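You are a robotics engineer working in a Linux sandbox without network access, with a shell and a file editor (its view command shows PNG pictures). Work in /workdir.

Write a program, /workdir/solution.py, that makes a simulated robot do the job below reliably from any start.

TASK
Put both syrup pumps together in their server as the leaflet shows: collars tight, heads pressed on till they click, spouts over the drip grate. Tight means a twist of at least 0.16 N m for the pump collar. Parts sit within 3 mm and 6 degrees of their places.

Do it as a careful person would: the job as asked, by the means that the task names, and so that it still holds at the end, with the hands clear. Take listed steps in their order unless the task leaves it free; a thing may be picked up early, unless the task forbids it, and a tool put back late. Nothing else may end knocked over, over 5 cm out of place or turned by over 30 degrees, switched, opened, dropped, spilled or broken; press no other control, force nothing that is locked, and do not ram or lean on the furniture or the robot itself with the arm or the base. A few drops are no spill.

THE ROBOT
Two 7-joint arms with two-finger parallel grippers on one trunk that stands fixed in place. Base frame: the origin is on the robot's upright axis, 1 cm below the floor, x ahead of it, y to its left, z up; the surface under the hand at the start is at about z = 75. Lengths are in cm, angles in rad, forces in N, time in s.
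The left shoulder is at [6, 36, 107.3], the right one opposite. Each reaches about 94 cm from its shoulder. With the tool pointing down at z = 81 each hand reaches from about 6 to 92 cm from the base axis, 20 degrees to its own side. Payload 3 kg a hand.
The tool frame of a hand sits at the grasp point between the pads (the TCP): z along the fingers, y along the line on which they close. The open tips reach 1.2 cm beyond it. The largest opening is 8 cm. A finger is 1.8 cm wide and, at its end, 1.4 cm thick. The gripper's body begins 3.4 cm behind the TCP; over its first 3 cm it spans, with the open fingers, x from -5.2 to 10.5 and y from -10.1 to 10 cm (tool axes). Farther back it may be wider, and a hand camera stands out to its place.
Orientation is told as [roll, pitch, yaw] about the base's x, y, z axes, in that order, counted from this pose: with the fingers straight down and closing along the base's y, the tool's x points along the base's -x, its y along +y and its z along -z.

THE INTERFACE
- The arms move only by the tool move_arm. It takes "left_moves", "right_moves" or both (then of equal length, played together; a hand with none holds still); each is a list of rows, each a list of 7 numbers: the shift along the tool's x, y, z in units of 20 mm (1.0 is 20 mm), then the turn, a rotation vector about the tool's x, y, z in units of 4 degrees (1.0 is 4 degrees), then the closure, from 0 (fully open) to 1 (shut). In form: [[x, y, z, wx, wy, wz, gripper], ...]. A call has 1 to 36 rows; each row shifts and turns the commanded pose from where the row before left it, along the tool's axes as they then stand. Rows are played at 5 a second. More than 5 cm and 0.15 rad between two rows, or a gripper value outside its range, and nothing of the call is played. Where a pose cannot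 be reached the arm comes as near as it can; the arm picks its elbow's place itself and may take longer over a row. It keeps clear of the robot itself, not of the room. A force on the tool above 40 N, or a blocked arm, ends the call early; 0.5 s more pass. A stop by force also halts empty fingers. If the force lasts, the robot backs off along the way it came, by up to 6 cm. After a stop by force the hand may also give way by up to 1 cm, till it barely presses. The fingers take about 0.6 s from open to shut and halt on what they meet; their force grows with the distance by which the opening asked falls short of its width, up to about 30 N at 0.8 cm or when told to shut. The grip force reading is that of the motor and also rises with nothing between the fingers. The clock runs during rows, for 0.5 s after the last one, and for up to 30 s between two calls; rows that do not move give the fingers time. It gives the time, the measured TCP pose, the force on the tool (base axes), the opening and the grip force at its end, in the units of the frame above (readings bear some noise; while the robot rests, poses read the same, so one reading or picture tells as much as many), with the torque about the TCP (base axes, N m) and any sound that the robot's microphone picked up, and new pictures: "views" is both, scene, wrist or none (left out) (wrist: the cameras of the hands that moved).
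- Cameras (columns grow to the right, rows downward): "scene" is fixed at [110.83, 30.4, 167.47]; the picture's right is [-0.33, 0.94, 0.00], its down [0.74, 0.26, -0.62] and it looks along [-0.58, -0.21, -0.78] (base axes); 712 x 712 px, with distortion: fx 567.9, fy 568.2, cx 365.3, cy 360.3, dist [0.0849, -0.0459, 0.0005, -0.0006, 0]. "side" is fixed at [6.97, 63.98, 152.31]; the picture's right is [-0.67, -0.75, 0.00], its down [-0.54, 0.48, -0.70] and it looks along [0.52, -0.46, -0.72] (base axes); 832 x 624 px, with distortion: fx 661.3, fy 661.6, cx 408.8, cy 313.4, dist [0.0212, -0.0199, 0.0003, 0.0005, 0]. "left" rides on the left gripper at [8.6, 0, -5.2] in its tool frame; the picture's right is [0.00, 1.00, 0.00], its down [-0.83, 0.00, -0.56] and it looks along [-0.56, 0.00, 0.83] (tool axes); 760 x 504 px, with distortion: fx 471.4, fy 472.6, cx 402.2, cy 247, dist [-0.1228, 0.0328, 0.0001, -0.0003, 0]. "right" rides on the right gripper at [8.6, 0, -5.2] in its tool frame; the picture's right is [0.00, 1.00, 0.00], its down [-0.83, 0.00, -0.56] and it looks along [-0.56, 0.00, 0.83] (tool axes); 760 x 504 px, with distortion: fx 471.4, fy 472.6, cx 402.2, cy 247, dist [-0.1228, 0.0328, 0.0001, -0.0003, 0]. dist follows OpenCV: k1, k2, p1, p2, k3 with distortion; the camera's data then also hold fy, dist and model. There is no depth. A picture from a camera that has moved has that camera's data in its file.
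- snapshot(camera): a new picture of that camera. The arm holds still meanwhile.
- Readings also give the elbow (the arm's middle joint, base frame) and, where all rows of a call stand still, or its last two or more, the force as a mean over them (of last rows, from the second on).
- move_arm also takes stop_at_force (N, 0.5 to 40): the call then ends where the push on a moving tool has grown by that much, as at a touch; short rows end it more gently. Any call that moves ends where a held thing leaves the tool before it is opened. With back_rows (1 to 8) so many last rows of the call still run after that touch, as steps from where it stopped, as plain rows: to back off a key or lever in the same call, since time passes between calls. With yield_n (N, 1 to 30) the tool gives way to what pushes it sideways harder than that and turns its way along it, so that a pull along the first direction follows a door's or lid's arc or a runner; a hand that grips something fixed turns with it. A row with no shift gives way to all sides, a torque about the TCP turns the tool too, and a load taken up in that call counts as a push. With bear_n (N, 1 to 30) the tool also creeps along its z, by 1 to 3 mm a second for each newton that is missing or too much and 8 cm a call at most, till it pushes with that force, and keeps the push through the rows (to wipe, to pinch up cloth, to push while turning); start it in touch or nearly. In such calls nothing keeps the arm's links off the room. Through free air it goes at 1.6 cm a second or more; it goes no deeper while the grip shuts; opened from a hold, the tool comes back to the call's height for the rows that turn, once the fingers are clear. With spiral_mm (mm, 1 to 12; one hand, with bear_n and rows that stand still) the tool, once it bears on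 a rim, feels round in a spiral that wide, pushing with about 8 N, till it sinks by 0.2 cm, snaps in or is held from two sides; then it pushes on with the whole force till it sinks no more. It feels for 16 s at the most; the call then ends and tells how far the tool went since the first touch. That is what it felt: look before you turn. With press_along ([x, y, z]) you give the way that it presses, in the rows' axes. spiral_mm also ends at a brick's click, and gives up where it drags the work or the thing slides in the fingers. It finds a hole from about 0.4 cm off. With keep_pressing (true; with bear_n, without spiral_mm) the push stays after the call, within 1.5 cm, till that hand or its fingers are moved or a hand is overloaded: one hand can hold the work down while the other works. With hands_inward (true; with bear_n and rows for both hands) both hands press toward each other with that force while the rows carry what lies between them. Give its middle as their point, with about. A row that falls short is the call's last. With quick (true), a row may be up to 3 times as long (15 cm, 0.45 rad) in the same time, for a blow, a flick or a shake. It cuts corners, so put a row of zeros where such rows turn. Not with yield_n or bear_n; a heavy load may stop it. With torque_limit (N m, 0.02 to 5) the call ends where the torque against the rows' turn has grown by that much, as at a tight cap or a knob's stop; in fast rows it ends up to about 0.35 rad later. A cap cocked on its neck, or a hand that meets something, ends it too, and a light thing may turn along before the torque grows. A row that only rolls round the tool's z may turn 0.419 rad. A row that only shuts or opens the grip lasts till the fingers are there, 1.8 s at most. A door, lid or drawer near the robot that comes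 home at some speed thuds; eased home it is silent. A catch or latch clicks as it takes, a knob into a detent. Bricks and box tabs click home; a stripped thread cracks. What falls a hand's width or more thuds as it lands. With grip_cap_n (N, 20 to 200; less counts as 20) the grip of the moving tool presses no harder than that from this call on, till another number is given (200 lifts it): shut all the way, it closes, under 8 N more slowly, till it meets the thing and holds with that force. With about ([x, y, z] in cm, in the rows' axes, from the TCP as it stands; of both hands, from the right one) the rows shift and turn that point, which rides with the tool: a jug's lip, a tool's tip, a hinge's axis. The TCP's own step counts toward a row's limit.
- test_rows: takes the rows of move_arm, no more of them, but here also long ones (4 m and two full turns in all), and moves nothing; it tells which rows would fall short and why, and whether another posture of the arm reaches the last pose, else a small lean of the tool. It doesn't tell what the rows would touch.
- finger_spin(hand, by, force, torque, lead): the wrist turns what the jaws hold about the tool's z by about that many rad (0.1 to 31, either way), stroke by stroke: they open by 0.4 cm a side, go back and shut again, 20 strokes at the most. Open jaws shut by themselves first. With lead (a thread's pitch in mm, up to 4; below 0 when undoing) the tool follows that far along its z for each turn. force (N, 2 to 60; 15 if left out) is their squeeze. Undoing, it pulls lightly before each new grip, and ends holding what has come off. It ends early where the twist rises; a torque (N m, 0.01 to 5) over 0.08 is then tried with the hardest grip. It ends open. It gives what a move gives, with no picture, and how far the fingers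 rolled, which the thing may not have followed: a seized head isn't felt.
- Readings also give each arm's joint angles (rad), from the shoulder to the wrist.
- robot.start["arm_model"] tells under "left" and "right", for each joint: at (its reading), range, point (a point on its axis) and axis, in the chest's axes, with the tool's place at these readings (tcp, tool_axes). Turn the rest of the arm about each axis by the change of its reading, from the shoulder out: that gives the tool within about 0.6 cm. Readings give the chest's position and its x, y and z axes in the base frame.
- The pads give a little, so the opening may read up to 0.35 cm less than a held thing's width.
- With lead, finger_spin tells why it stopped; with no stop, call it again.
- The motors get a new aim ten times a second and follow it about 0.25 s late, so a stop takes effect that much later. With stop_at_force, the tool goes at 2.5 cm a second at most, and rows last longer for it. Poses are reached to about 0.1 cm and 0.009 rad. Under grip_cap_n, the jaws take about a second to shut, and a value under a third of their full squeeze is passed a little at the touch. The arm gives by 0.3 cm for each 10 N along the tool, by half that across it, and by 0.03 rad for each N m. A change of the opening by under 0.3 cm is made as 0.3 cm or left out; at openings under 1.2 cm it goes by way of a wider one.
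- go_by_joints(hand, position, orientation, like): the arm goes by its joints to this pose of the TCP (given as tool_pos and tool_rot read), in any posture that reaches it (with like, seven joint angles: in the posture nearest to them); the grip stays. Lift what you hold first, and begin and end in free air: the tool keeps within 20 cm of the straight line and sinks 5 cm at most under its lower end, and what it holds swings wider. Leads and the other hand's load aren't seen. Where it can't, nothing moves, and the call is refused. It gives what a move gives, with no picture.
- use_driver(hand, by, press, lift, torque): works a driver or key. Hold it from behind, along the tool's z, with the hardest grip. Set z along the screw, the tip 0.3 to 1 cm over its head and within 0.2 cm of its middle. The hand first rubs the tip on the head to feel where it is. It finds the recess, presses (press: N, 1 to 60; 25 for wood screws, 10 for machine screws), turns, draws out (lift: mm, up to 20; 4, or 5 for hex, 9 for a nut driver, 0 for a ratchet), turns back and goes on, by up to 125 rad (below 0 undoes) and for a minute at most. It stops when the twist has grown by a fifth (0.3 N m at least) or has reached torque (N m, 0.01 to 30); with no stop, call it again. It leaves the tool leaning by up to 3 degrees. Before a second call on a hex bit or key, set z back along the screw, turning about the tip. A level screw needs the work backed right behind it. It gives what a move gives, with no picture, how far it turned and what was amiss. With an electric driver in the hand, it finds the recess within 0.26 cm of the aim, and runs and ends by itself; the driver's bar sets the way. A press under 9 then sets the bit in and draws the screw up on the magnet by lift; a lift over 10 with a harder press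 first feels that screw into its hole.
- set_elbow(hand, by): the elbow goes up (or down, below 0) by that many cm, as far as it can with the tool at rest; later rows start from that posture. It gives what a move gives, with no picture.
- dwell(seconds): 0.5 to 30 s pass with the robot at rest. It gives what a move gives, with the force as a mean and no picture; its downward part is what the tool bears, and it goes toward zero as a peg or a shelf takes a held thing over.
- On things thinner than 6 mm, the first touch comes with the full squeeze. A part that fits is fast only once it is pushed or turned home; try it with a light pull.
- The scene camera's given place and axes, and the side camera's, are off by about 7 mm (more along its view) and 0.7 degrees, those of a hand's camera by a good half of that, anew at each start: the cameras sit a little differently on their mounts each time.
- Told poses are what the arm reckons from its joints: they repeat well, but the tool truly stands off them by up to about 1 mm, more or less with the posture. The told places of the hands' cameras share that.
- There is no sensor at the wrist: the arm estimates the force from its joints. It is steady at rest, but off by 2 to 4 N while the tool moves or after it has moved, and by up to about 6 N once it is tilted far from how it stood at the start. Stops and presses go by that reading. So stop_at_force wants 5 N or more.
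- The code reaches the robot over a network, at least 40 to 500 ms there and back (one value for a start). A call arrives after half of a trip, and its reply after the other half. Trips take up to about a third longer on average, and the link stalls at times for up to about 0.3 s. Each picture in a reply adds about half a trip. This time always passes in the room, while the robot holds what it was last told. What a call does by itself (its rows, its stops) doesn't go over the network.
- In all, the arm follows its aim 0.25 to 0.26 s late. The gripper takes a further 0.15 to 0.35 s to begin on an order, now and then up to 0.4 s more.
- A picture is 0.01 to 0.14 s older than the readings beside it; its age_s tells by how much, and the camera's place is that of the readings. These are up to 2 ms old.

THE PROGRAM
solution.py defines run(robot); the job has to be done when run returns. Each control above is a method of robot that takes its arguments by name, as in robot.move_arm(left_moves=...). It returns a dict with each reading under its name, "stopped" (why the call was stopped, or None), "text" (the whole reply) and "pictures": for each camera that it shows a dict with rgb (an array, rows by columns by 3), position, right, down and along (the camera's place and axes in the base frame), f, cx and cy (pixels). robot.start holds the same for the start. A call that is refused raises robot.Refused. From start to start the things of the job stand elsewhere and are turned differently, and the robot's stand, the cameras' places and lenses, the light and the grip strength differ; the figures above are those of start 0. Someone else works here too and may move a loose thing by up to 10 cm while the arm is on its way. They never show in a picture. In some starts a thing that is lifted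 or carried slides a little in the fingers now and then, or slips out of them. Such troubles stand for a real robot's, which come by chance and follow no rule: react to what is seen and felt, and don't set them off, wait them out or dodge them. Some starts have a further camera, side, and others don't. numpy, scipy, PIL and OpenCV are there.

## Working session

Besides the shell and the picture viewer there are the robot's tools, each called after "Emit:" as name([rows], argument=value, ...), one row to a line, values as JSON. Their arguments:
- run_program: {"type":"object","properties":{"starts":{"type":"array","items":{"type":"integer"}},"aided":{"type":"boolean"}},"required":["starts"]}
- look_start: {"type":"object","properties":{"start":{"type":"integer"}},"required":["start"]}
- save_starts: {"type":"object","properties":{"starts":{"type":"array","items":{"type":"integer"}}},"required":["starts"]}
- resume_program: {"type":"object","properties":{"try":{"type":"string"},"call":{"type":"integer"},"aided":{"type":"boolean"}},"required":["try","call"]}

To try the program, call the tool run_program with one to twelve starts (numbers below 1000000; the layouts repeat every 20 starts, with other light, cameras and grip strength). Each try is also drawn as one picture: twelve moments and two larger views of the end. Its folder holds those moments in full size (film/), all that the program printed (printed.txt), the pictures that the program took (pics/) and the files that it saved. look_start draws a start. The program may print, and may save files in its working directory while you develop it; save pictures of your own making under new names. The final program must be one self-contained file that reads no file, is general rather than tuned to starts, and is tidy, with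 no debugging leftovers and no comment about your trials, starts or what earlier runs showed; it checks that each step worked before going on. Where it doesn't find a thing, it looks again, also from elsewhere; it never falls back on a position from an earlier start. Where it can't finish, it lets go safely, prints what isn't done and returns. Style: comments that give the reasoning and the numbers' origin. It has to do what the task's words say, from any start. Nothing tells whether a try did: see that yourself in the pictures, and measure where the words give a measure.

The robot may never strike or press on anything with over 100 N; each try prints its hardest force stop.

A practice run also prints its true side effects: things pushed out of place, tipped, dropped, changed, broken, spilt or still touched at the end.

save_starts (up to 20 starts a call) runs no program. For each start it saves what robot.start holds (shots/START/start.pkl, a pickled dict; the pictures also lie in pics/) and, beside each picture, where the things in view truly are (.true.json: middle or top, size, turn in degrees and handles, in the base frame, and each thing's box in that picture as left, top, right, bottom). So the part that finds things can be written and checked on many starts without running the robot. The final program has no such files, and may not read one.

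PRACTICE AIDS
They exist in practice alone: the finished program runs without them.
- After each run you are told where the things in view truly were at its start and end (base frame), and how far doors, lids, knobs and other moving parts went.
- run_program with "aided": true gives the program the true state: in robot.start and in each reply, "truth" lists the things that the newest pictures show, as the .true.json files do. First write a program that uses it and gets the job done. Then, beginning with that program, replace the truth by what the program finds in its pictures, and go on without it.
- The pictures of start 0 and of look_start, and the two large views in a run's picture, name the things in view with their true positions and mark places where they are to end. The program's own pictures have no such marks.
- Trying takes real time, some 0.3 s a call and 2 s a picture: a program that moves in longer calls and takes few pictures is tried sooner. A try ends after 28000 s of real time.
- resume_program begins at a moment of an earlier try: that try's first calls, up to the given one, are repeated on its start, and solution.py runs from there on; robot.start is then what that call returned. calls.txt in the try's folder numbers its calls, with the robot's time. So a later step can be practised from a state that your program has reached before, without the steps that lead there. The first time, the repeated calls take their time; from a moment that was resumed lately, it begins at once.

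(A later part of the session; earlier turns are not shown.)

```bash
cd /workdir && cat src/c_vision.py src/d_space.py
```

```text
# ------------------------------------------------------------------ pictures

# A pixel is described by four logarithmic figures, each less that of the table in the same
# camera, so that exposure and colour cast drop out: light, warmth (red over blue), redness
# (red over green, beyond what goes with the warmth) and fine detail. Anything grey is 0.24
# cooler than the brown table. The ranges hold nine tenths of each material's pixels.
ANY = (-9, 9)
GREY, PLAIN = (-0.31, -0.16), (-0.04, 0.04)
LOOKS = {
    TABLE: ((-0.8, 0.2), (-0.05, 0.14), PLAIN, ANY),
    WHITE: ((0.0, 9), (-0.3, -0.09), PLAIN, ANY),
    BLACK: ((-9, -0.05), GREY, PLAIN, ANY),
    STEEL: ((0.1, 9), GREY, PLAIN, ANY),
    MIRROR: ((-0.8, 0.7), (-0.5, 0.12), PLAIN, ANY),
    HOLE: ((-9, 0.0), (-0.35, -0.1), PLAIN, ANY),
    SHADE: ((-9, 0.15), (-0.3, -0.1), PLAIN, ANY),
    RED: (ANY, (0.25, 9), (0.2, 9), ANY),
    LABEL: (ANY, (0.0, 9), (0.1, 9), ANY),
    BLUE: (ANY, (-0.8, -0.53), (-0.08, 0.04), ANY),
    PEG: ((-9, 0.1), (-0.9, -0.53), (-0.08, 0.04), (0.03, 9)),
    COIL: (ANY, (-0.42, -0.12), PLAIN, (0.06, 9)),
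    SHINE: ((0.1, 9), (-0.48, -0.12), PLAIN, (0.04, 9)),
    PAPER: ((0.15, 9), (-0.25, -0.12), PLAIN, ANY),
    FOOD: (ANY, ANY, (-9, -0.12), ANY),
    FLOOR: (ANY, ANY, ANY, ANY),
    ROBOT: (ANY, ANY, ANY, ANY),
}
LOOK_LOW, LOOK_HIGH = np.array([LOOKS[key] for key in sorted(LOOKS)], np.float32).transpose(2, 0, 1)
LOOK_SPREAD = np.array([0.17, 0.045, 0.05, 0.02], np.float32)


def looks_like(colours, material):
    """From 1 inside the material's ranges to 0 far outside them."""
    excess = np.maximum(LOOK_LOW[material] - colours, colours - LOOK_HIGH[material])
    excess = np.maximum(excess, 0) / LOOK_SPREAD
    return np.exp(-0.5 * np.einsum("...i,...i", excess, excess))


def sample(image, pixels):
    return cv2.remap(image, pixels.astype(np.float32), None, cv2.INTER_LINEAR,
                     borderMode=cv2.BORDER_REPLICATE)


class Camera:
    """A hand's camera: its lens, how it truly sits on its mount, and how it sees the table."""

    def __init__(self, picture, tool):
        self.focal = np.array([picture["f"], picture.get("fy", picture["f"])])
        self.centre = np.array([picture["cx"], picture["cy"]])
        self.distortion = np.array(picture.get("dist", np.zeros(5)), float)
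        self.size = np.array(picture["rgb"].shape[1::-1])
        self.mount = inverse(tool) @ told_pose(picture)
        self.error = np.eye(4)
        self.table_colour = np.zeros(4, np.float32)

    def bend(self, x, y):
        k1, k2, p1, p2, k3 = self.distortion
        square = x * x + y * y
        gain = 1 + square * (k1 + square * (k2 + square * k3))
        return np.stack([x * gain + 2 * p1 * x * y + p2 * (square + 2 * x * x),
                         y * gain + 2 * p2 * x * y + p1 * (square + 2 * y * y)], -1)

    def pixels(self, points):
        depth = np.maximum(points[..., 2], 0.5)
        return self.bend(points[..., 0] / depth, points[..., 1] / depth) * self.focal + self.centre

    def rays(self, pixels):
        bent = flat = (pixels - self.centre) / self.focal
        for _ in range(6):
            flat = flat + bent - self.bend(*flat.T)
        return unit(np.c_[flat, np.ones(len(flat))])

    @cached_property
    def grid(self):
        """Every second pixel, as a picture, and their rays."""
        pixels = lattice(*[np.arange(0, n, Search.STRIDE) for n in self.size]).swapaxes(0, 1)
        return pixels, self.rays(pixels.reshape(-1, 2))


def told_pose(picture):
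    axes = np.transpose([picture["right"], picture["down"], picture["along"]])
    return shift(*picture["position"]) @ turn(rotation_vector(axes))


class View:
    """One picture with the pose of the camera, and of the fingers and their load in it."""

    def __init__(self, picture, camera, gap, load=None):
        self.rgb, self.camera, self.told = picture["rgb"], camera, told_pose(picture)
        self.tool = self.told @ inverse(camera.mount)
        self.in_hand = [Thing("fingers", self.tool, fingers(gap, 0.2))]
        if load:
            self.in_hand.append(Thing(load.kind, self.tool @ load.pose))
        self.figures = {}

    @property
    def pose(self):
        return self.told @ self.camera.error

    @property
    def eye(self):
        return self.pose[:3, 3]

    def pixels(self, points):
        return self.camera.pixels(apply(inverse(self.pose), points))

    def rays(self, pixels):
        return self.camera.rays(pixels) @ self.pose[:3, :3].T

    def shows(self, pixels, border=2):
        return ((pixels > border) & (pixels < self.camera.size - 1 - border)).all(-1)

    def may_show(self, thing):
        x, y, z = apply(inverse(self.pose), thing.middle)[0]
        # The picture spans about 45 degrees to either side and 32 degrees up and down.
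        return max(abs(x) - z, abs(y) - 0.62 * z) < 1.2 * thing.radius

    def colours(self, pixels, blur=1):
        """The four figures of LOOKS at these pixels."""
        if blur not in self.figures:
            def smooth(image, sigma):
                return cv2.GaussianBlur(image, None, sigma * blur)

            rgb = self.rgb.astype(np.float32) + 8  # keeps the grain of black pixels small
            red, green, blue = cv2.split(np.log(smooth(rgb, 1.2)))
            light = np.log(smooth(rgb.mean(-1), 0.7))
            detail = smooth(abs(light - smooth(light, 2.0)), 2.0)
            self.figures[blur] = cv2.merge(
                [light, red - blue, red - green - 0.55 * (red - blue), detail])
        return sample(self.figures[blur], pixels) - self.camera.table_colour


class Outline:
    """The edges that a thing should show in one view, and the steps in the picture near them."""

    def __init__(self, thing, view, world, reach):
        self.thing, self.view = thing, view
        pixel_size = norm(thing.middle - view.eye) / view.camera.focal[0]
        step = max(4 * pixel_size, thing.radius / 30)
        # A spring's coils and a ball's highlights only merge into an outline at 1 mm a pixel.
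        self.blur = max(1, round(0.1 / pixel_size)) if thing.kind in ("spring", "ball") else 1
        points, ahead = [], []
        for solid in thing.solids:
            frame = thing.pose @ solid.frame
            local, directions = solid.edges(apply(inverse(frame), view.eye)[0], step)
            points.append(apply(frame, local))
            ahead.append(apply(frame, local + 0.01 * directions))
        points, ahead = np.vstack(points), np.vstack(ahead)
        shown = view.shows(view.pixels(points), 6)
        points, pixels = points[shown], view.pixels(points[shown])
        normals = unit(view.pixels(ahead[shown]) - pixels)[:, ::-1] * (1, -1)
        rays = np.vstack([unit(points - view.eye), view.rays(pixels - 0.4 * normals),
                          view.rays(pixels + 0.4 * normals)])
        depth, material, _ = (found.reshape(3, -1)
                              for found in cast([*world, *view.in_hand], view.eye, rays))
        real = ((depth[0] > norm(points - view.eye) - 0.1) & (material[1] != material[2])
                & (material != ROBOT).all(0))
        self.points, self.pixels, self.normals = points[real], pixels[real], normals[real]
        self.sides = material[1:, real]
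        if real.any():
            # Pixels across the edge for each cm that its point moves along x, y and z.
            moved = view.pixels(self.points[:, None] + 0.01 * np.eye(3)) - self.pixels[:, None]
            self.rates = np.einsum("nij,nj->ni", moved, self.normals) / 0.01 / self.blur
            self.scale = norm(self.rates)
            self.find_steps(int(reach * self.scale.max()) + 6)

    def find_steps(self, length):
        """Weighs each step across the edge by its height and by the colours on its two sides."""
        offsets = np.arange(-length, length + 1)
        across = self.blur * offsets[:, None] * self.normals[:, None]
        colours = self.view.colours(self.pixels[:, None] + across, self.blur)
        light = np.exp(colours[..., 0])
        # In units of what the table's own mottling gives from one pixel to the next.
        slope = np.hypot(np.gradient(light, axis=1) / light.mean(1, keepdims=True) / 0.008,
                         norm(np.gradient(colours[..., 1:3], axis=1)) / 0.006)
        before, peak, after = slope[:, 2:-4], slope[:, 3:-3], slope[:, 4:-2]
        fits = (looks_like(colours[:, :-6], self.sides[0][:, None])
                * looks_like(colours[:, 6:], self.sides[1][:, None]))
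        self.weights = (((peak > before) & (peak >= after)) * peak ** 2 / (peak ** 2 + 16)
                        * (0.1 + 0.9 * fits))
        self.offsets = offsets[3:-3] + np.clip(
            (after - before) / (2 * abs(2 * peak - before - after) + 1e-6), -0.5, 0.5)

    def match(self, moved, window):
        """Where each edge point is drawn to, how firmly, and the width of its window in pixels."""
        width = np.maximum(window * self.scale, 1.0)
        pull = self.weights * np.exp(-0.5 * ((self.offsets - moved[:, None]) / width[:, None]) ** 2)
        share = pull ** 2 + 1e-12
        return (share * self.offsets).sum(1) / share.sum(1), pull.max(1), width

    def rates_about(self, centre, axes):
        """The edges' movement for shifts along, and turns about, these axes through the centre."""
        return np.c_[self.rates @ axes, np.cross(self.points - centre, self.rates) @ axes]


# How far a pose may be off before the fit, as shifts along and turns about x, y and z.
ON_THE_TABLE = (0.5, 0.5, 0, 0, 0, 0.1)
SIDEWAYS = (0.1, 0.1, 0, 0, 0, 0)
ON_THE_MOUNT = (0.4, 0.4, 0.4, 0.007, 0.007, 0.007)


class Scene:
    """What is known of the table and of the things on it."""

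    def __init__(self):
        self.table = 74.2  # a first guess from the robot's description; calibrate() measures it
        self.doubt = 0.4  # how far the cameras may be off, until then
        self.corner = None  # the frame at the table's near left corner
        self.things = []

    def all(self, *kinds):
        return [thing for thing in self.things if thing.kind in kinds]

    @property
    def server(self):
        return self.all("server")[0]

    def with_contents(self, thing):
        return [thing] + [part for part in self.things if part.fitted and thing.kind == "server"]

    def without(self, *things):
        return [thing for thing in self.things if thing not in things]

    def ground(self, points):
        """The height of table or drying board under the points."""
        height = np.full(points.shape[:-1], self.table)
        for board in self.all("board"):
            plate = board.solids[0].half
            local = (points[..., :2] - board.position[:2]) @ board.pose[:2, :2]
            height = height + 2 * plate[2] * (abs(local) < plate[:2]).all(-1)
        return height

    def inside_border(self, points):
        """How far the points lie inside the table's edge."""
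        ahead, left = np.moveaxis((points[..., :2] - self.corner[:2, 3]) @ self.corner[:2, :2], -1, 0)
        return np.minimum(np.minimum(ahead, TABLE_DEPTH - ahead), -left)

    def find_table(self, views):
        """Takes the table's colour from the middle of the work area, and its edge from that."""
        # Farther out than this the leaflet hides much of the table.
        cells = lattice(np.arange(5.0, 72), np.arange(-60.0, 85), [self.table])[:, :, 0]
        middle = (abs(cells[..., :2] - (55, 0)) < (18, 50)).all(-1)
        pixels = {view: view.pixels(cells) for view in views}
        for camera in {view.camera for view in views}:
            camera.table_colour += np.median(np.vstack(
                [view.colours(pixels[view])[view.shows(pixels[view]) & middle]
                 for view in views if view.camera is camera]), 0)
        seen = sum(view.shows(pixels[view]) for view in views)
        brown = sum(view.shows(pixels[view]) * looks_like(view.colours(pixels[view]), TABLE)
                    for view in views)
        # Far to the right the floor is lit so warmly that it can pass for the table.
        evidence = ((brown - 0.55 * seen) / (seen + 0.5) * (cells[..., 1] > -30)).ravel()
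        cells, best = cells.reshape(-1, 3), -np.inf
        steps = np.arange(-120.0, 120)
        for yaw in np.arange(-0.4, 0.4, 0.01):
            ahead, left = (cells[:, :2] @ turn(Z * yaw)[:2, :2]).T
            inside = np.histogram2d(-ahead, left, steps, weights=evidence)[0].cumsum(0).cumsum(1)
            if inside.max() > best:
                best, (i, j) = inside.max(), np.unravel_index(inside.argmax(), inside.shape)
                self.corner = turn(Z * yaw) @ shift(-steps[i + 1], steps[j + 1])
        self.things = [Thing("floor", raised(self.corner, self.table))]

    def calibrate(self, views):
        """Fits the cameras' mounts and the table's height to the large things in the views."""
        self.find_table(views)
        search = Search(self, views)
        for kind in ("board", "server", "leaflet", "grate", "barrel"):
            search.find(kind, COUNTS[kind])
        self.doubt = 0.04
        for reach in (1.5, 0.5):
            self.fit(self.all(*SHARP_EDGED), views, reach, calibrate=True)
        self.things = self.all("floor")
        self.find_missing(views)
        self.fit(self.all(*SHARP_EDGED), views, 0.4, calibrate=True)

    def missing(self):
        return [kind for kind, count in COUNTS.items() if len(self.all(kind)) < count]

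    def find_missing(self, views):
        search = Search(self, views)
        for kind in self.missing():
            search.find(kind, COUNTS[kind] - len(self.all(kind)))

    def find_again(self, thing, views, *area):
        """Searches the views for a thing that has left its place; True if it is found."""
        group, back = self.with_contents(thing), inverse(thing.pose)
        solids = [solid.moved(back @ part.pose) for part in group for solid in part.solids]
        self.things = self.without(*group)
        found = Search(self, views, *area).find(thing.kind, 1, solids)
        self.things = self.without(*found) + group
        for whole, part in itertools.product(found, group):
            part.pose = whole.pose @ back @ part.pose
        return bool(found)

    def refine(self, thing, views, freedom=ON_THE_TABLE):
        """Fits a thing on the table, which takes its contents along; returns the support."""
        back = inverse(thing.pose)
        support = self.fit([thing], views, 0.8, freedom)
        for part in self.with_contents(thing)[1:]:
            part.pose = thing.pose @ back @ part.pose
        return support

    def support(self, things, views):
        return self.fit(things, views, 0.3, np.zeros(6))

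    def vanished(self, view):
        """The things in whose place the view shows the bare table or board."""
        pixels, rays = view.camera.grid
        things = [thing for thing in [*self.things, *view.in_hand] if view.may_show(thing)]
        depth, material, owner = cast(things, view.eye, rays @ view.pose[:3, :3].T)
        colours = view.colours(pixels).reshape(-1, 4)
        bare = (np.maximum(looks_like(colours, TABLE), looks_like(colours, BLUE))
                > looks_like(colours, material) + 0.5)
        area = (Search.STRIDE * depth / view.camera.focal[0]) ** 2
        gone = []
        for index, thing in enumerate(things):
            own = (owner == index) & (material != MIRROR)
            # Most of a small thing; of a large one, a strip of 20 square cm.
            if (thing in self.things and thing.kind not in ("floor", "leaflet")
                    and area[own & bare].sum() > min(0.6 * area[own].sum() + 0.25, 20)):
                gone.append(thing)
        return gone

    def fit(self, things, views, reach, freedom=ON_THE_TABLE, axes=np.eye(3), calibrate=False):
        """Moves the things, from up to `reach` off, until their edges lie on the pictures' edges.

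        With calibrate, the cameras' mounts and the table's height are fitted along with them.
        Returns the share of the expected edges that the pictures bear out.
        """
        world = self.without(*things) + things
        cameras = list({view.camera: None for view in views}) if calibrate else []
        block = {owner: slice(6 * k, 6 * k + 6) for k, owner in enumerate(things + cameras)}
        count = 6 * len(block) + 1
        for span in (reach, reach / 3):
            outlines = [Outline(thing, view, world, span) for thing in things for view in views
                        if view.may_show(thing)]
            rates = {line: np.zeros((len(line.points), count))
                     for line in outlines if len(line.points)}
            if not rates:
                return 0.0
            for line, rate in rates.items():
                view = line.view
                rate[:, block[line.thing]] = line.rates_about(line.thing.middle, axes) * freedom
                if calibrate:
                    rate[:, block[view.camera]] = (-line.rates_about(view.eye, view.pose[:3, :3])
                                                   * ON_THE_MOUNT)
                    rate[:, -1] = line.rates[:, 2]
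            change = np.zeros(count)
            for window in np.geomspace(span * 0.7, max(span / 8, self.doubt), 7):
                normal, drive = np.eye(count), np.zeros(count)
                for line, rate in rates.items():
                    target, firmness, width = line.match(rate @ change, window)
                    weighted = rate.T * firmness / width ** 2
                    normal += weighted @ rate
                    drive += weighted @ target
                change = np.linalg.solve(normal, drive)
            for thing in things:
                move, spin = (change[block[thing]] * freedom).reshape(2, 3) @ axes.T
                about = shift(*thing.middle)
                thing.pose = shift(*move) @ about @ turn(spin) @ inverse(about) @ thing.pose
            for camera in cameras:
                move, spin = (change[block[camera]] * ON_THE_MOUNT).reshape(2, 3)
                camera.error = camera.error @ shift(*move) @ turn(spin)
            self.table += change[-1]
            for thing in world:
                thing.pose = raised(thing.pose, change[-1])
        support = np.concatenate([line.match(rate @ change, self.doubt + 0.04)[1]
                                  for line, rate in rates.items()])
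        return support.sum() / (len(support) + 3)


class Search:
    """Looks for things in what the known things leave unexplained in a set of views."""

    STRIDE = 2

    def __init__(self, scene, views, centre=(64, -15), half=(46, 85)):
        self.scene, self.views, self.centre, self.half = scene, views, centre, half
        self.rays, self.colours, self.depth, self.material = {}, {}, {}, {}
        for view in views:
            pixels, rays = view.camera.grid
            self.rays[view] = rays @ view.pose[:3, :3].T
            self.colours[view] = view.colours(pixels)
            self.depth[view] = np.full(pixels.shape[:2], 999, np.float32)
            self.material[view] = np.full(pixels.shape[:2], TABLE)
            self.explain([*scene.things, *view.in_hand], view)

    def explain(self, things, view):
        depth, material, _ = (found.reshape(self.depth[view].shape) for found in cast(
            [thing for thing in things if view.may_show(thing)], view.eye, self.rays[view]))
        nearer = depth < self.depth[view]
        self.depth[view][nearer], self.material[view][nearer] = depth[nearer], material[nearer]

    def gain(self, view, material):
        """For each pixel: how much better the material fits than what is known there, how much
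        that counts, and the known depth. Only the table and the board are plain enough to
        count in full."""
        colours, known = self.colours[view], self.material[view]
        known = np.select([known == TABLE, np.isin(known, (BLUE, PEG))], [TABLE, BLUE], FLOOR)
        weight = np.where(known == FLOOR, 0.3, 1).astype(np.float32)
        return cv2.merge([(looks_like(colours, material) - looks_like(colours, known)) * weight,
                          weight, self.depth[view]])

    @staticmethod
    def template(thing):
        """Surface points, with their materials, as often as they show from above."""
        random = np.random.default_rng(0)
        aims = apply(thing.pose, random.uniform(*thing.bounds, (1500, 3)))
        rays = unit(np.c_[random.uniform(-0.6, 0.6, (1500, 2)), -np.ones(1500)])
        depth, material, _ = cast([thing], aims - 60 * rays, rays)
        hits = np.flatnonzero(np.isfinite(depth))[:160]
        return aims[hits] + (depth[hits, None] - 60) * rays[hits], material[hits]

    def evidence(self, points, material, gains):
        """How much better the material explains what the views show at these points."""
        total, seen = 0.0, 0.7
        for view in self.views:
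            if (view, material) not in gains:
                gains[view, material] = self.gain(view, material)
            pixels = view.pixels(points)
            gain, weight, depth = cv2.split(sample(gains[view, material], pixels / self.STRIDE))
            visible = view.shows(pixels) & (depth > norm(points - view.eye))
            total, seen = total + gain * visible, seen + weight * visible
        return total / seen

    def candidates(self, model, period, count):
        """The best places and turns for a thing that rests as the model does."""
        step = max(0.4, model.radius / 13)
        points, materials = self.template(model)
        margin = int(norm(points[:, :2]).max() / step) + 1
        counts = (np.array(self.half) / step).astype(int)
        cells = self.centre + step * lattice(*[np.arange(-n, n + 1) for n in counts + margin])
        ground, gains = self.scene.ground(cells), {}
        keys = list(zip(np.rint(points[:, 2] / (2.5 * step) - 0.01) * 2.5 * step, materials))
        layers = {key: self.evidence(np.dstack([cells, ground + key[0]]), key[1], gains)
                  for key in set(keys)}
        poses = [turn(Z * yaw) for yaw in np.arange(0, period + 1e-6, 1.5 / margin)]
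        scores = np.zeros((len(poses), *2 * counts + 1), np.float32)
        for score, pose in zip(scores, poses):
            corners = np.rint(apply(pose, points)[:, :2] / step).astype(int) + margin
            for (i, j), key in zip(corners, keys):
                score += layers[key][i:i + score.shape[0], j:j + score.shape[1]] / len(keys)
        # A thing stands out from its surroundings; a spot on something larger does not.
        around = (1, 4 * margin + 1, 4 * margin + 1)
        scores -= 1.5 * ndimage.uniform_filter(scores.clip(0), around, mode="constant")
        best_nearby = ndimage.maximum_filter(scores, 7, mode=("wrap", "nearest", "nearest"))
        peaks = np.argwhere((scores == best_nearby) & (scores > 0.03))
        for k, i, j in sorted(peaks, key=lambda peak: -scores[tuple(peak)])[:count]:
            cell = i + margin, j + margin
            pose = shift(*cells[cell], ground[cell]) @ poses[k] @ model.pose
            yield scores[k, i, j], Thing(model.kind, pose, model.solids)

    def find(self, kind, count=1, solids=None):
        """Adds up to `count` things of this kind to the scene, and returns them."""
        rated, found = [], []
        for rest, period in RESTS[kind]:
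            for score, thing in self.candidates(Thing(kind, rest, solids), period, count + 4):
                reach = 0.5 + thing.radius / 12 + 2 * self.scene.doubt
                rated.append((score, self.scene.fit([thing], self.views, reach), thing))
        for score, support, thing in sorted(rated, key=lambda entry: -entry[0] * entry[1]):
            apart = all(norm(thing.middle - other.middle) > 1.5
                        and norm(thing.position - other.position) > 1.5 for other in found)
            if len(found) < count and apart and is_convincing(kind, score, support):
                found.append(thing)
        self.scene.things += found
        for view in self.views:
            self.explain(found, view)
        return found


def is_convincing(kind, score, support):
    """True things show 0.5 to 0.8 of their edges, and chance patterns about 0.3."""
    if kind in ("waffle", "cup"):
        return score > 0.2  # their soft shapes are known by colour alone
    return support > 0.36 and (kind == "leaflet" or score * support > 0.08)
# ---------------------------------------------------------------- free space

class HeightMap:
    """The tops of the known things. What lies above it can also be reached from straight above."""

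    CELL = 0.2
    CORNER = np.array([-10.0, -100.0])
    CELLS = (700, 1000)

    def __init__(self, things, table, ceiling=None):
        self.table = table
        self.tops = np.full(self.CELLS, ceiling or -np.inf, np.float32)
        self.grown = {}
        for thing in things:
            outline = apply(thing.pose, lattice(*thing.bounds.T).reshape(-1, 3))
            (i0, j0), (i1, j1) = self.cell(outline.min(0)), self.cell(outline.max(0))
            cells = lattice(np.arange(i0, i1 + 1), np.arange(j0, j1 + 1)).reshape(-1, 2)
            sky = np.c_[self.CORNER + cells * self.CELL, np.full(len(cells), 200.0)]
            depth = cast([thing], sky, np.tile(-Z, (len(cells), 1)))[0]
            self.tops[tuple(cells.T)] = np.maximum(self.tops[tuple(cells.T)], 200 - depth)

    def cell(self, points):
        index = np.rint((points[..., :2] - self.CORNER) / self.CELL).astype(int)
        return tuple(np.clip(index[..., k], 0, self.CELLS[k] - 1) for k in (0, 1))

    def height(self, points, margin=0.0):
        """The highest top within `margin` of each point; -inf over the bare table."""
        if margin not in self.grown:
            size = 2 * round(margin / self.CELL) + 1
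            disc = cv2.getStructuringElement(cv2.MORPH_ELLIPSE, (size, size))
            self.grown[margin] = cv2.dilate(self.tops, disc)
        return self.grown[margin][self.cell(points)]

    def lift_needed(self, clouds, margin):
        """How far each cloud of points has to rise to keep `margin` from every thing."""
        return (self.height(clouds, margin) + margin - clouds[..., 2]).max(-1)

    def is_clear(self, clouds, margin):
        return self.lift_needed(clouds, margin).max() <= 0

    def clearance(self, clouds, over_table):
        """The room that each cloud has, in steps up to 2.4 cm; -1 where it meets something."""
        room = np.full(len(clouds), -1.0)
        alive = np.flatnonzero(clouds[..., 2].min(-1) > self.table + over_table)
        for margin in (0.0, 0.2, 0.4, 0.8, 1.4, 2.4):
            alive = alive[self.lift_needed(clouds[alive], margin) <= 0]
            room[alive] = margin
        return room
```

```bash
cd /workdir && cat build.py dev/debug.py dev/x1.py dev/x2.py lib.py ed.py t10.py; ls; ls runs
```

```text
import glob,sys
# build.py final | build.py [until=kind] [resume=statefile] [extra=file]
s=''.join(open(f).read() for f in sorted(glob.glob('/workdir/src/*.py')))
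if 'final' not in sys.argv:
    o=dict(a.split('=') for a in sys.argv[1:])
    s+=f"\nUNTIL={o.get('until')!r}\nRESUME={open(o['resume'],'rb').read() if 'resume' in o else None!r}\n"+open('/workdir/dev/debug.py').read()+(open(o['extra']).read() if 'extra' in o else '')
open('/workdir/solution.py','w').write(s); compile(s,'s','exec')


# ---- debugging wrappers (never part of the final file)
import pickle,time,traceback
np.set_printoptions(precision=2,suppress=True,linewidth=200)
DBG=dict(truth=[],n=0,calls=0,job=None)
def _kind(t): return {'syrup server':'server','drip grate':'grate','valve ball':'ball','drying board':'board','wrapped waffle':'waffle','applesauce cup':'cup'}.get(t['name'],t['name'].replace('pump ',''))
def _true(th):
    c=[t for t in DBG['truth'] if _kind(t)==th.kind]
    if not c: return None,None
    m=th.middle if th.kind!='ball' else th.position+Z*.8
    t=min(c,key=lambda t:norm(m-t['centre'])); return m-t['centre'],t
def _e(th,axes=np.eye(3)):
    e,t=_true(th)
    if t is None: return '-'
    per=RESTS[th.kind][0][1]; a=np.degrees(wrap(heading(th.pose)-np.radians(t['yaw']),per)) if per else 0
    return f"{e@axes} a{a:.1f} t{t['tilt']}/{np.degrees(np.arccos(min(1,th.pose[2,2]))):.0f}"
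def log(*a): open('log.txt','a').write(f"[{DBG['calls']} p{DBG['n']-1}] "+' '.join(map(str,a))+'\n')
_print=print
def print(*a):
    log('!',*a)
    if not str(a[0]).startswith('   '): _print(f"[{DBG['calls']} p{DBG['n']-1}]",*a)
def wrap_(cls,name):
    def deco(f):
        old=getattr(cls,name); setattr(cls,name,lambda self,*a,**k:f(old,self,*a,**k))
    return deco
@wrap_(Arm,'picture')
def _(old,self):
    r=self.robot.snapshot(camera=self.hand); DBG['truth']=r.get('truth') or []; p=r['pictures'][self.hand]; j=DBG['job']; DBG['calls']+=1
    if j:
        q=dict(p); q['rgb']=cv2.imencode('.png',p['rgb'])[1]; sc=j.scene
        pickle.dump(dict(pic=q,truth=DBG['truth'],hand=self.hand,tool=self.pose,gap=self.gap,load=self.load and (self.load.kind,self.load.pose),cam=(self.camera.mount,self.camera.error,self.camera.table_colour),table=sc.table,corner=sc.corner,things=[(t.kind,t.pose,None,t.fitted) for t in sc.things],extra=getattr(sc,'extra',None)),open(f"p{DBG['n']:03d}.pkl",'wb'))
    DBG['n']+=1
    return p
@wrap_(Arm,'command')
def _(old,self,control,aim,**k):
    DBG['calls']+=1; h0=self.heard; t='EXC'
    try:
        t=old(self,control,aim,**k); return t
    finally:
        o={a:b for a,b in k.items() if a in('stop_at_force','bear_n','torque_limit','grip_cap_n')}
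        if t or o or self.heard!=h0: log('  .',self.hand[0],'J' if 'like' in k else '',*[f'{a[:4]}{b}' for a,b in o.items()],'z',round(self.pose[2,3]-DBG['job'].scene.table,2),'off',(self.pose-aim)[:3,3],'F',self.reading('force'),'gap',self.gap,self.heard[len(h0):],(t or '')[:150] if 'was asked' not in (t or '') and 'amount asked' not in (t or '') or DBG.get('full') else 'STOP'+t[14:17]+'/'+str(len(k[self.hand+'_moves'])),self.reading('joint angles') if t and 'short' in t else '')
@wrap_(Handling,'pick')
def _(old,self,part,arm,pose):
    log('pick',part.kind,arm.hand,part.position,'lean',lean_of(pose).round(1),'lies'*int(part.lies)); old(self,part,arm,pose); log('picked',part.kind,_e(part,arm.pose[:3,:3]),arm.reading('grip_force'))
@wrap_(Handling,'measure_load')
def _(old,self,arm,view):
    A=view.tool[:3,:3]; e0=_e(view.in_hand[-1],A); u=old(self,arm,view); log('load',arm.load.kind,u and round(u,2),e0,'->',_e(view.in_hand[-1],A)); return u
@wrap_(Job,'measure_server')
def _(old,self,views,place):
    old(self,views,place); A=views[-1].tool[:3,:3]; log('server',_e(self.scene.server,A),*[_e(b,A) for b in self.fitted(place,'barrel')],round(self.scene.support([self.scene.server],views),2))
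@wrap_(Job,'inspect')
def _(old,self,part,*a):
    r=old(self,part,*a); e,t=_true(part); log('inspect',part.kind,r[:3,3],rotation_vector(r),_e(part,self.scene.server.pose[:3,:3]),t and np.array(t['foot_top_z'])-self.scene.table); return r
@wrap_(Job,'press')
def _(old,self,part,*a):
    r=old(self,part,*a); log('press',part.kind,round(r,2)); return r
@wrap_(Job,'nudge')
def _(old,self,part,*a): log('nudge',*[np.array(x) for x in a]); old(self,part,*a)
@wrap_(Handling,'put_down')
def _(old,self,arm): log('put_down',arm.load.kind); old(self,arm)
@wrap_(Job,'complete')
def _(old,self,kind,place):
    sc=self.scene; log('=====',kind,place,self.arms[0].readings['clock'])
    pickle.dump(dict(table=sc.table,corner=sc.corner,things=[(t.kind,t.pose,None,t.fitted) for t in sc.things],cams=[(a.camera.error,a.camera.table_colour,a.opening,a in self.parked) for a in self.arms],step=(kind,place)),open(f"state{DBG['calls']}.pkl",'wb'))
    if DBG.get('skip') and DBG['skip']!=(kind,place): return
    DBG['skip']=None
    if kind==UNTIL: raise Failed('until')
    old(self,kind,place)
@wrap_(Bench,'find_everything')
def _(old,self):
    DBG['job']=self
    if RESUME:
        r=pickle.loads(RESUME); sc=self.scene; sc.table,sc.corner,sc.doubt=r['table'],r['corner'],.04; sc.things=[Thing(*t) for t in r['things']]; DBG['skip']=r['step']
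        for a,(e,c,o,p) in zip(self.arms,r['cams']):
            a.camera.error,a.camera.table_colour,a.opening=e,c,o
            if p: self.parked.add(a)
    else: old(self)
    log('table',self.scene.table)
def _bore(self,part):
    arm=[a for a in self.arms if a not in self.parked][0]; top=self.frame(part.fitted)[:3,3]+Z*NECK_TOP
    P=np.array([looking(top,19,y,l) for l in(.3,.6) for y in YAWS]); sc=self.rate(arm,P,4,self.space())-.3*angle_between(arm.aim,P)
    self.travel(arm,P[sc.argmax()]); arm.view(); log('bore',part.kind)
Job.finish_ball=Job.finish_spring=_bore
@wrap_(Job,'finish_barrel')
def _(old,self,p): old(self,p); _bore(self,p)
def run(robot):
    job=Job(robot); job.find_everything(); DBG['full']=1; sc=job.scene; g=sc.all('grate')[0]; g.pose=raised(job.frame(TRAY),1.2)
    F=(0.5,0.5,0.3,0.05,0.05,0.1); job.inspect(g,28,F)
    def rub(x,ways,force):
        top=apply(job.frame(TRAY),np.array([x,-.5,2.7]))[0]
        arm,(pose,)=job.approach_shut(g,[[tool_pose(top+Z*tip_depth(l),y,l)] for l in LEANS for y in YAWS])
        arm.feel(raised(pose,-.5)); P=arm.aim; A=job.frame(TRAY)[:3,:3]
        for w in ways:
            arm.play([arm.aim]*2+straight(arm.aim,shift(*A@np.array([*w,0]))@arm.aim,.15)+[shift(*A@np.array([*w,0]))@arm.aim]*2,bear_n=force,press_along=(-arm.aim[2,:3]).tolist()); arm.aim=arm.pose
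            t=[t for t in robot.snapshot(camera='side')['truth'] if 'grate' in t['name']]
            if t: log('rub',w,apply(inverse(job.frame(TRAY)),np.array(t[0]['centre']))[0],t[0]['tilt'],t[0]['yaw'],'h',(arm.pose[2,3]-pose[2,3]).round(2),lean_of(pose))
        job.inspect(g,28,F)
    rub(0,[(0,.4),(0,-.6),(0,-.6),(0,1)],6)
import glob
exec(''.join(open(f).read() for f in sorted(glob.glob('/workdir/src/*.py'))))
from dl import *
np.set_printoptions(precision=2,suppress=True,linewidth=200)
NAMES='TABLE WHITE BLACK STEEL MIRROR HOLE SHADE RED LABEL BLUE COIL PAPER FOOD ROBOT'.split()
def kind_of(t):
    if 'leaflet' in t['name']: return 'leaflet'
    return {'syrup server':'server','drip grate':'grate','valve ball':'ball','drying board':'board','syrup pump leaflet':'leaflet','wrapped waffle':'waffle','applesauce cup':'cup'}.get(t['name'],t['name'].replace('pump ',''))
def from_truth(t):
    k=kind_of(t)
    if k not in SHAPES: return None
    P=shift(t['centre'][0],t['centre'][1],t['foot_top_z'][0])@turn(Z*np.radians(t['yaw']))
    if k=='head': P=P@shift(y=4.2,z=.1)
    if k=='ball': P=shift(*t['centre'])@shift(z=-.8)
    x=Thing(k,P); x.t=t; x.lying=k!='ball' and t['tilt']>30
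    return x
def views_of(d):
    cams={}; V=[]
    for x in d['data']:
        if x['hand'] not in cams: cams[x['hand']]=Camera(x['pic'],x['tool'])
        v=View(x['pic'],cams[x['hand']],x['gap']); v.x=x; v.hand=x['hand']; v.tag=x['tag']; V.append(v)
    return cams,V
def truth_of(V):
    seen={}
    for v in V:
        for t in v.x['truth']: seen[t['name'],tuple(np.round(t['centre']))]=t
    return [x for x in map(from_truth,seen.values()) if x]
def err(th,T):
    c=[t for t in T if t.kind==th.kind]
    if not c: return np.full(3,99.),99,None
    f=lambda t:(apply(th.pose,Z*th.bounds[1,2]/2)[0]-t.t['centre']) if t.lying else th.position-t.position
    t=min(c,key=lambda t:norm(f(t))); per=RESTS[th.kind][0][1]
    a=np.degrees(wrap(np.arctan2(th.pose[1,0],th.pose[0,0])-np.radians(t.t['yaw']),per)) if per and not t.lying else 0
    if t.lying!=(th.pose[2,2]<.7): a=90
    return f(t),a,t
def draw(v,things,world=None,crop=None,size=None):
    k=3; im=cv2.resize(v.rgb[...,::-1].copy(),None,fx=k,fy=k,interpolation=cv2.INTER_CUBIC)
    for t in things:
        if not v.may_show(t): continue
        o=Outline(t,v,world or things,.3)
        if not len(o.points): continue
        w=o.match(np.zeros(len(o.points)),.04)[1]
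        for p,x in zip(o.pixels,w): cv2.circle(im,tuple(np.rint((p+.5)*k-.5).astype(int).tolist()),2 if crop is not None else 4,(0,255,0) if x>.3 else (0,0,255),-1)
    if crop is not None:
        c=(v.pixels(crop.middle)[0]+.5)*k; r=int(max(crop.radius*1.25,2)*470/norm(crop.middle-v.eye)*k)
        im=cv2.resize(cv2.getRectSubPix(im,(2*r,2*r),tuple(c.tolist())),(size,size),interpolation=cv2.INTER_AREA)
    return im
def restore(s):
    d=load(s); cams,V=views_of(d); r=pickle.load(open(f'/workdir/data/sv{s}.pkl','rb')); sc=Scene(); sc.doubt=.04; sc.table=r['table']; sc.corner=r['border']; sc.things=[Thing(*t) for t in r['things']]
    for h,c in cams.items(): c.error,c.table_colour=r['cams'][h]
    return d,cams,V,sc
def topdown(sc,V,T=(),k=3):
    G=lattice(np.arange(120,5,-1/k),np.arange(80,-90,-1/k),[sc.table])[:,:,0]; A=[]
    for v in V:
        p=v.pixels(G); a=sample(v.rgb,p).astype(np.float32); a[~v.shows(p)]=np.nan; A.append(a)
    import warnings; warnings.simplefilter('ignore')
    im=np.nan_to_num(np.nanmedian(A,0))[...,::-1].astype(np.uint8).copy()
    im[abs(sc.inside_border(G))<.2]=(0,255,255); f=lambda p:(int((80-p[1])*k),int((120-p[0])*k))
    for t in sc.things:
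        P=apply(t.pose,lattice(*t.bounds.T).reshape(-1,3)); cv2.polylines(im,[cv2.convexHull(np.array([f(p) for p in P]))],True,(0,255,0))
    for t in T: cv2.circle(im,f(t.position),2,(255,0,255),-1)
    return im
def rdir(r): return glob.glob(f'/workdir/runs/{r}*')[0] if '_' not in r else '/workdir/runs/'+r.replace('_','_start')
def shot(r,n,*more):
    """scene as known when picture n (the last one given) was taken, and the views"""
    V=[]
    for k in (n,*more):
        x=pickle.load(open(f'{rdir(r)}/p{k:03d}.pkl','rb')); x['pic']['rgb']=cv2.imdecode(x['pic']['rgb'],1)
        c=Camera(x['pic'],x['tool']); c.mount,c.error,c.table_colour=x['cam']; v=View(x['pic'],c,x['gap'],x['load'] and Thing(*x['load'])); v.x=x; V.append(v)
    sc=Scene(); sc.table,sc.corner,sc.doubt=x['table'],x['corner'],.04; sc.things=[Thing(*t) for t in x['things']]
    return sc,V
def show(r,ns,cols=3,scale=.25,edges=True,out='v/a.png'):
    ims=[]
    for n in ns:
        sc,(v,)=shot(*(n if isinstance(n,tuple) else (r,n))); th=[t for t in sc.things if t.kind not in('floor','leaflet')]+v.in_hand[1:]
        im=draw(v,th if edges else [],sc.things); cv2.putText(im,str(n),(20,90),0,3,(0,255,255),6); ims.append(im)
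    mont(ims,out,cols,scale)
import glob
def _f(n): return glob.glob(f'/workdir/src/{n}_*.py')[0]
def sub(n,a,b,count=1):
    p=_f(n); s=open(p).read(); assert s.count(a)>=1,('missing',a[:70]); assert count==0 or s.count(a)==count,('many',a[:70]); open(p,'w').write(s.replace(a,b))
def between(n,a,z,b):
    """replace from the start of a up to (not including) z"""
    p=_f(n); s=open(p).read(); i=s.index(a); j=s.index(z,i+1) if z else len(s); open(p,'w').write(s[:i]+b+s[j:])
# dry planning on the 20 layouts with an ideal robot
from lib import *
import lib,sys,time
class Fake:
    class Refused(Exception): pass
    def __init__(s,d): s.start=d['start']; s.d=d; s.n=0
    def snapshot(s,camera): return {'pictures':{camera:[x['pic'] for x in s.d['data'] if x['hand']==camera][0]}}
    move_arm=go_by_joints=None
def command(self,control,aim,**k):
    self.robot.n+=1; R=self.readings; h=self.hand; self.aim=aim
    R[h+'_tool_pos']=aim[:3,3]; R[h+'_tool_rot']=Rotation.from_matrix((aim@FINGERS_DOWN)[:3,:3]).as_euler('xyz')
    R[h+'_finger_gap']=self.opening or getattr(self,'w',0); q,sl=self.chain.solve(aim[None]); R[h+'_joint angles']=q[0]; R[h+'_ft_torque']=[0,0,.5*(self.opening==0)]
    if sl[0]<0: print('   UNREACHABLE',aim[:3,3])
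Arm.command=command; Arm.holds=lambda s,k:True
class V0:
    def __init__(s,a): s.tool=a.pose; s.eye=(a.pose@CAMERA)[:3,3]
Arm.view=lambda s:V0(s); Scene.vanished=lambda s,v:[]; Scene.fit=lambda *a,**k:1; Handling.measure_load=lambda *a:1
p0=Handling.pick; LOG=[]
def pick(s,part,arm,pose): arm.w=PARTS[part.kind].width; LOG.append(f'{part.kind[:3]}{arm.hand[0].upper()}{lean_of(pose):.1f}'); p0(s,part,arm,pose)
Handling.pick=pick
n0=Job.nudge
def nudge(s,g,*a): n0(s,g,*a); g.pose=raised(s.frame(TRAY),RECESS_FLOOR)
Job.nudge=nudge
r0=Job.press; Job.press=lambda s,*a:r0(s,*a)*0
s0=Job.plan_stroke
def ps(s,*a): r=s0(s,*a); LOG.append(f'[{r[0].hand[0]}{len(r[1])}]'); return r
Job.plan_stroke=ps
def dry(s,change=None):
    d,cams,V,sc=restore(s); t0=time.time(); LOG.clear()
    if change: change(sc)
    def fe(self): self.survey(); self.scene=sc
    Bench.find_everything=fe; r=Fake(d); run(r); print(s,' '.join(LOG),r.n,'calls',round(time.time()-t0),'s',flush=True)
if __name__=='__main__':
    for s in map(int,sys.argv[1:]): dry(s)
build.py
cal0.pkl
camlib.py
data
dev
dl.py
ed.py
lib.py
mont.py
par.sh
pics
runs
shots
solution.py
src
start0
t1.py
t10.py
t11.py
t12.py
t2.py
t3.py
t4.py
t5.py
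t6.py
t7.py
t8.py
t9.py
truth.py
v
002_start0
003_start0
004_start0
005_start0
006_start0
007_start0
008_start0
009_start0
010_start0
010_start2
011_start1
011_start10
011_start3
011_start4
011_start5
011_start6
011_start7
011_start8
011_start9
012_start11
013_start12
013_start13
013_start14
013_start15
013_start16
013_start17
013_start18
013_start19
014_start0
015_start0
016_start0
```

```bash
cd /workdir; cat t12.py; cat runs/016_start0/log.txt | cut -c1-250 | head -60
```

```text
from lib import *
ims=[]
H={'seat':np.eye(4),'back':shift(0,.35,.35)@turn(X*.125),'front':shift(0,-.35,.35)@turn(X*-.125),'top':shift(z=.7),'end+':shift(.4,0,.35)@turn(Y*-.035),'end-':shift(-.4,0,.35)@turn(Y*.035)}
for r,ns in (('015',(38,39)),('015',(41,42)),('016',(2,3)),('016',(4,5))):
    sc,V=shot(r,*ns); sc.refine(sc.server,V); g=sc.all('grate')[0]; F=sc.server.pose@shift(0,RECESS_Y,RECESS_FLOOR); out=[]
    for k,h in H.items():
        g.pose=F@h; u=sc.fit([g],V,.4); out.append(f'{k} {u:.2f} {(inverse(F)@g.pose)[:2,3]}')
    print(r,ns,*out); g.pose=F; ims+=[draw(v,[g],sc.things,g,440) for v in V]
mont(ims,'v/a.png',4,1)
[2 p1] table 74.84262043821157
[6 p3] server [0.1  0.08 0.05] a-0.2 t0/0 0.6
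[6 p3] inspect grate [-0.02  0.44  0.48] [ 0.2  -0.02 -0.  ] [ 0.13 -0.07  0.01] a0.5 t7/12 [0.96 3.56]
[10 p3]   . r  stop7 z 4.33 off [0.06 0.19 0.67] F [-2.1  1.7  0.4] gap 0.0  stopped in row 28 (right hand): the force on the tool changed by as much as was asked; the commanded pose now lies on the row's line, as far along as  
[11 p3]   . r  stop7 z 4.32 off [0.01 0.11 0.66] F [-1.7  1.9  1.2] gap 0.0  stopped in row 4 (right hand): the force on the tool changed by as much as was asked; the commanded pose now lies on the row's line, as far along as t 
[12 p3]   . r  bear6 z 4.3 off [-0.06  0.29 -0.02] F [-3.5  4.3  5.5] gap 0.0   
[12 p3] rub (0, 0.4) [-0.13  0.53  2.26] 8 12.0 h 0.14 0.39999999999999997
[13 p3]   . r  bear6 z 4.21 off [ 0.15 -0.25 -0.09] F [-1.4  0.4  5.4] gap 0.0   
[13 p3] rub (0, -0.6) [-0.17  0.34  2.26] 8 12.0 h 0.05 0.39999999999999997
[14 p3]   . r  bear6 z 3.98 off [ 0.08 -0.29 -0.23] F [ 0.4 -3.9  5.1] gap 0.0   
[14 p3] rub (0, -0.6) [-0.15 -0.08  1.86] 0 12.0 h -0.18 0.39999999999999997
[15 p3]   . r  bear6 z 4.03 off [-0.26  0.63  0.05] F [-1.5  8.   6.1] gap 0.0   
[15 p3] rub (0, 1) [-0.11  0.12  1.86] 0 12.0 h -0.13 0.39999999999999997
[20 p5] server [0.02 0.05 0.05] a-0.0 t0/0 0.65
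[20 p5] inspect grate [0.04 0.35 0.59] [ 0.18 -0.   -0.  ] [0.01 0.06 0.52] a-0.2 t0/11 [0.96 2.76]
```

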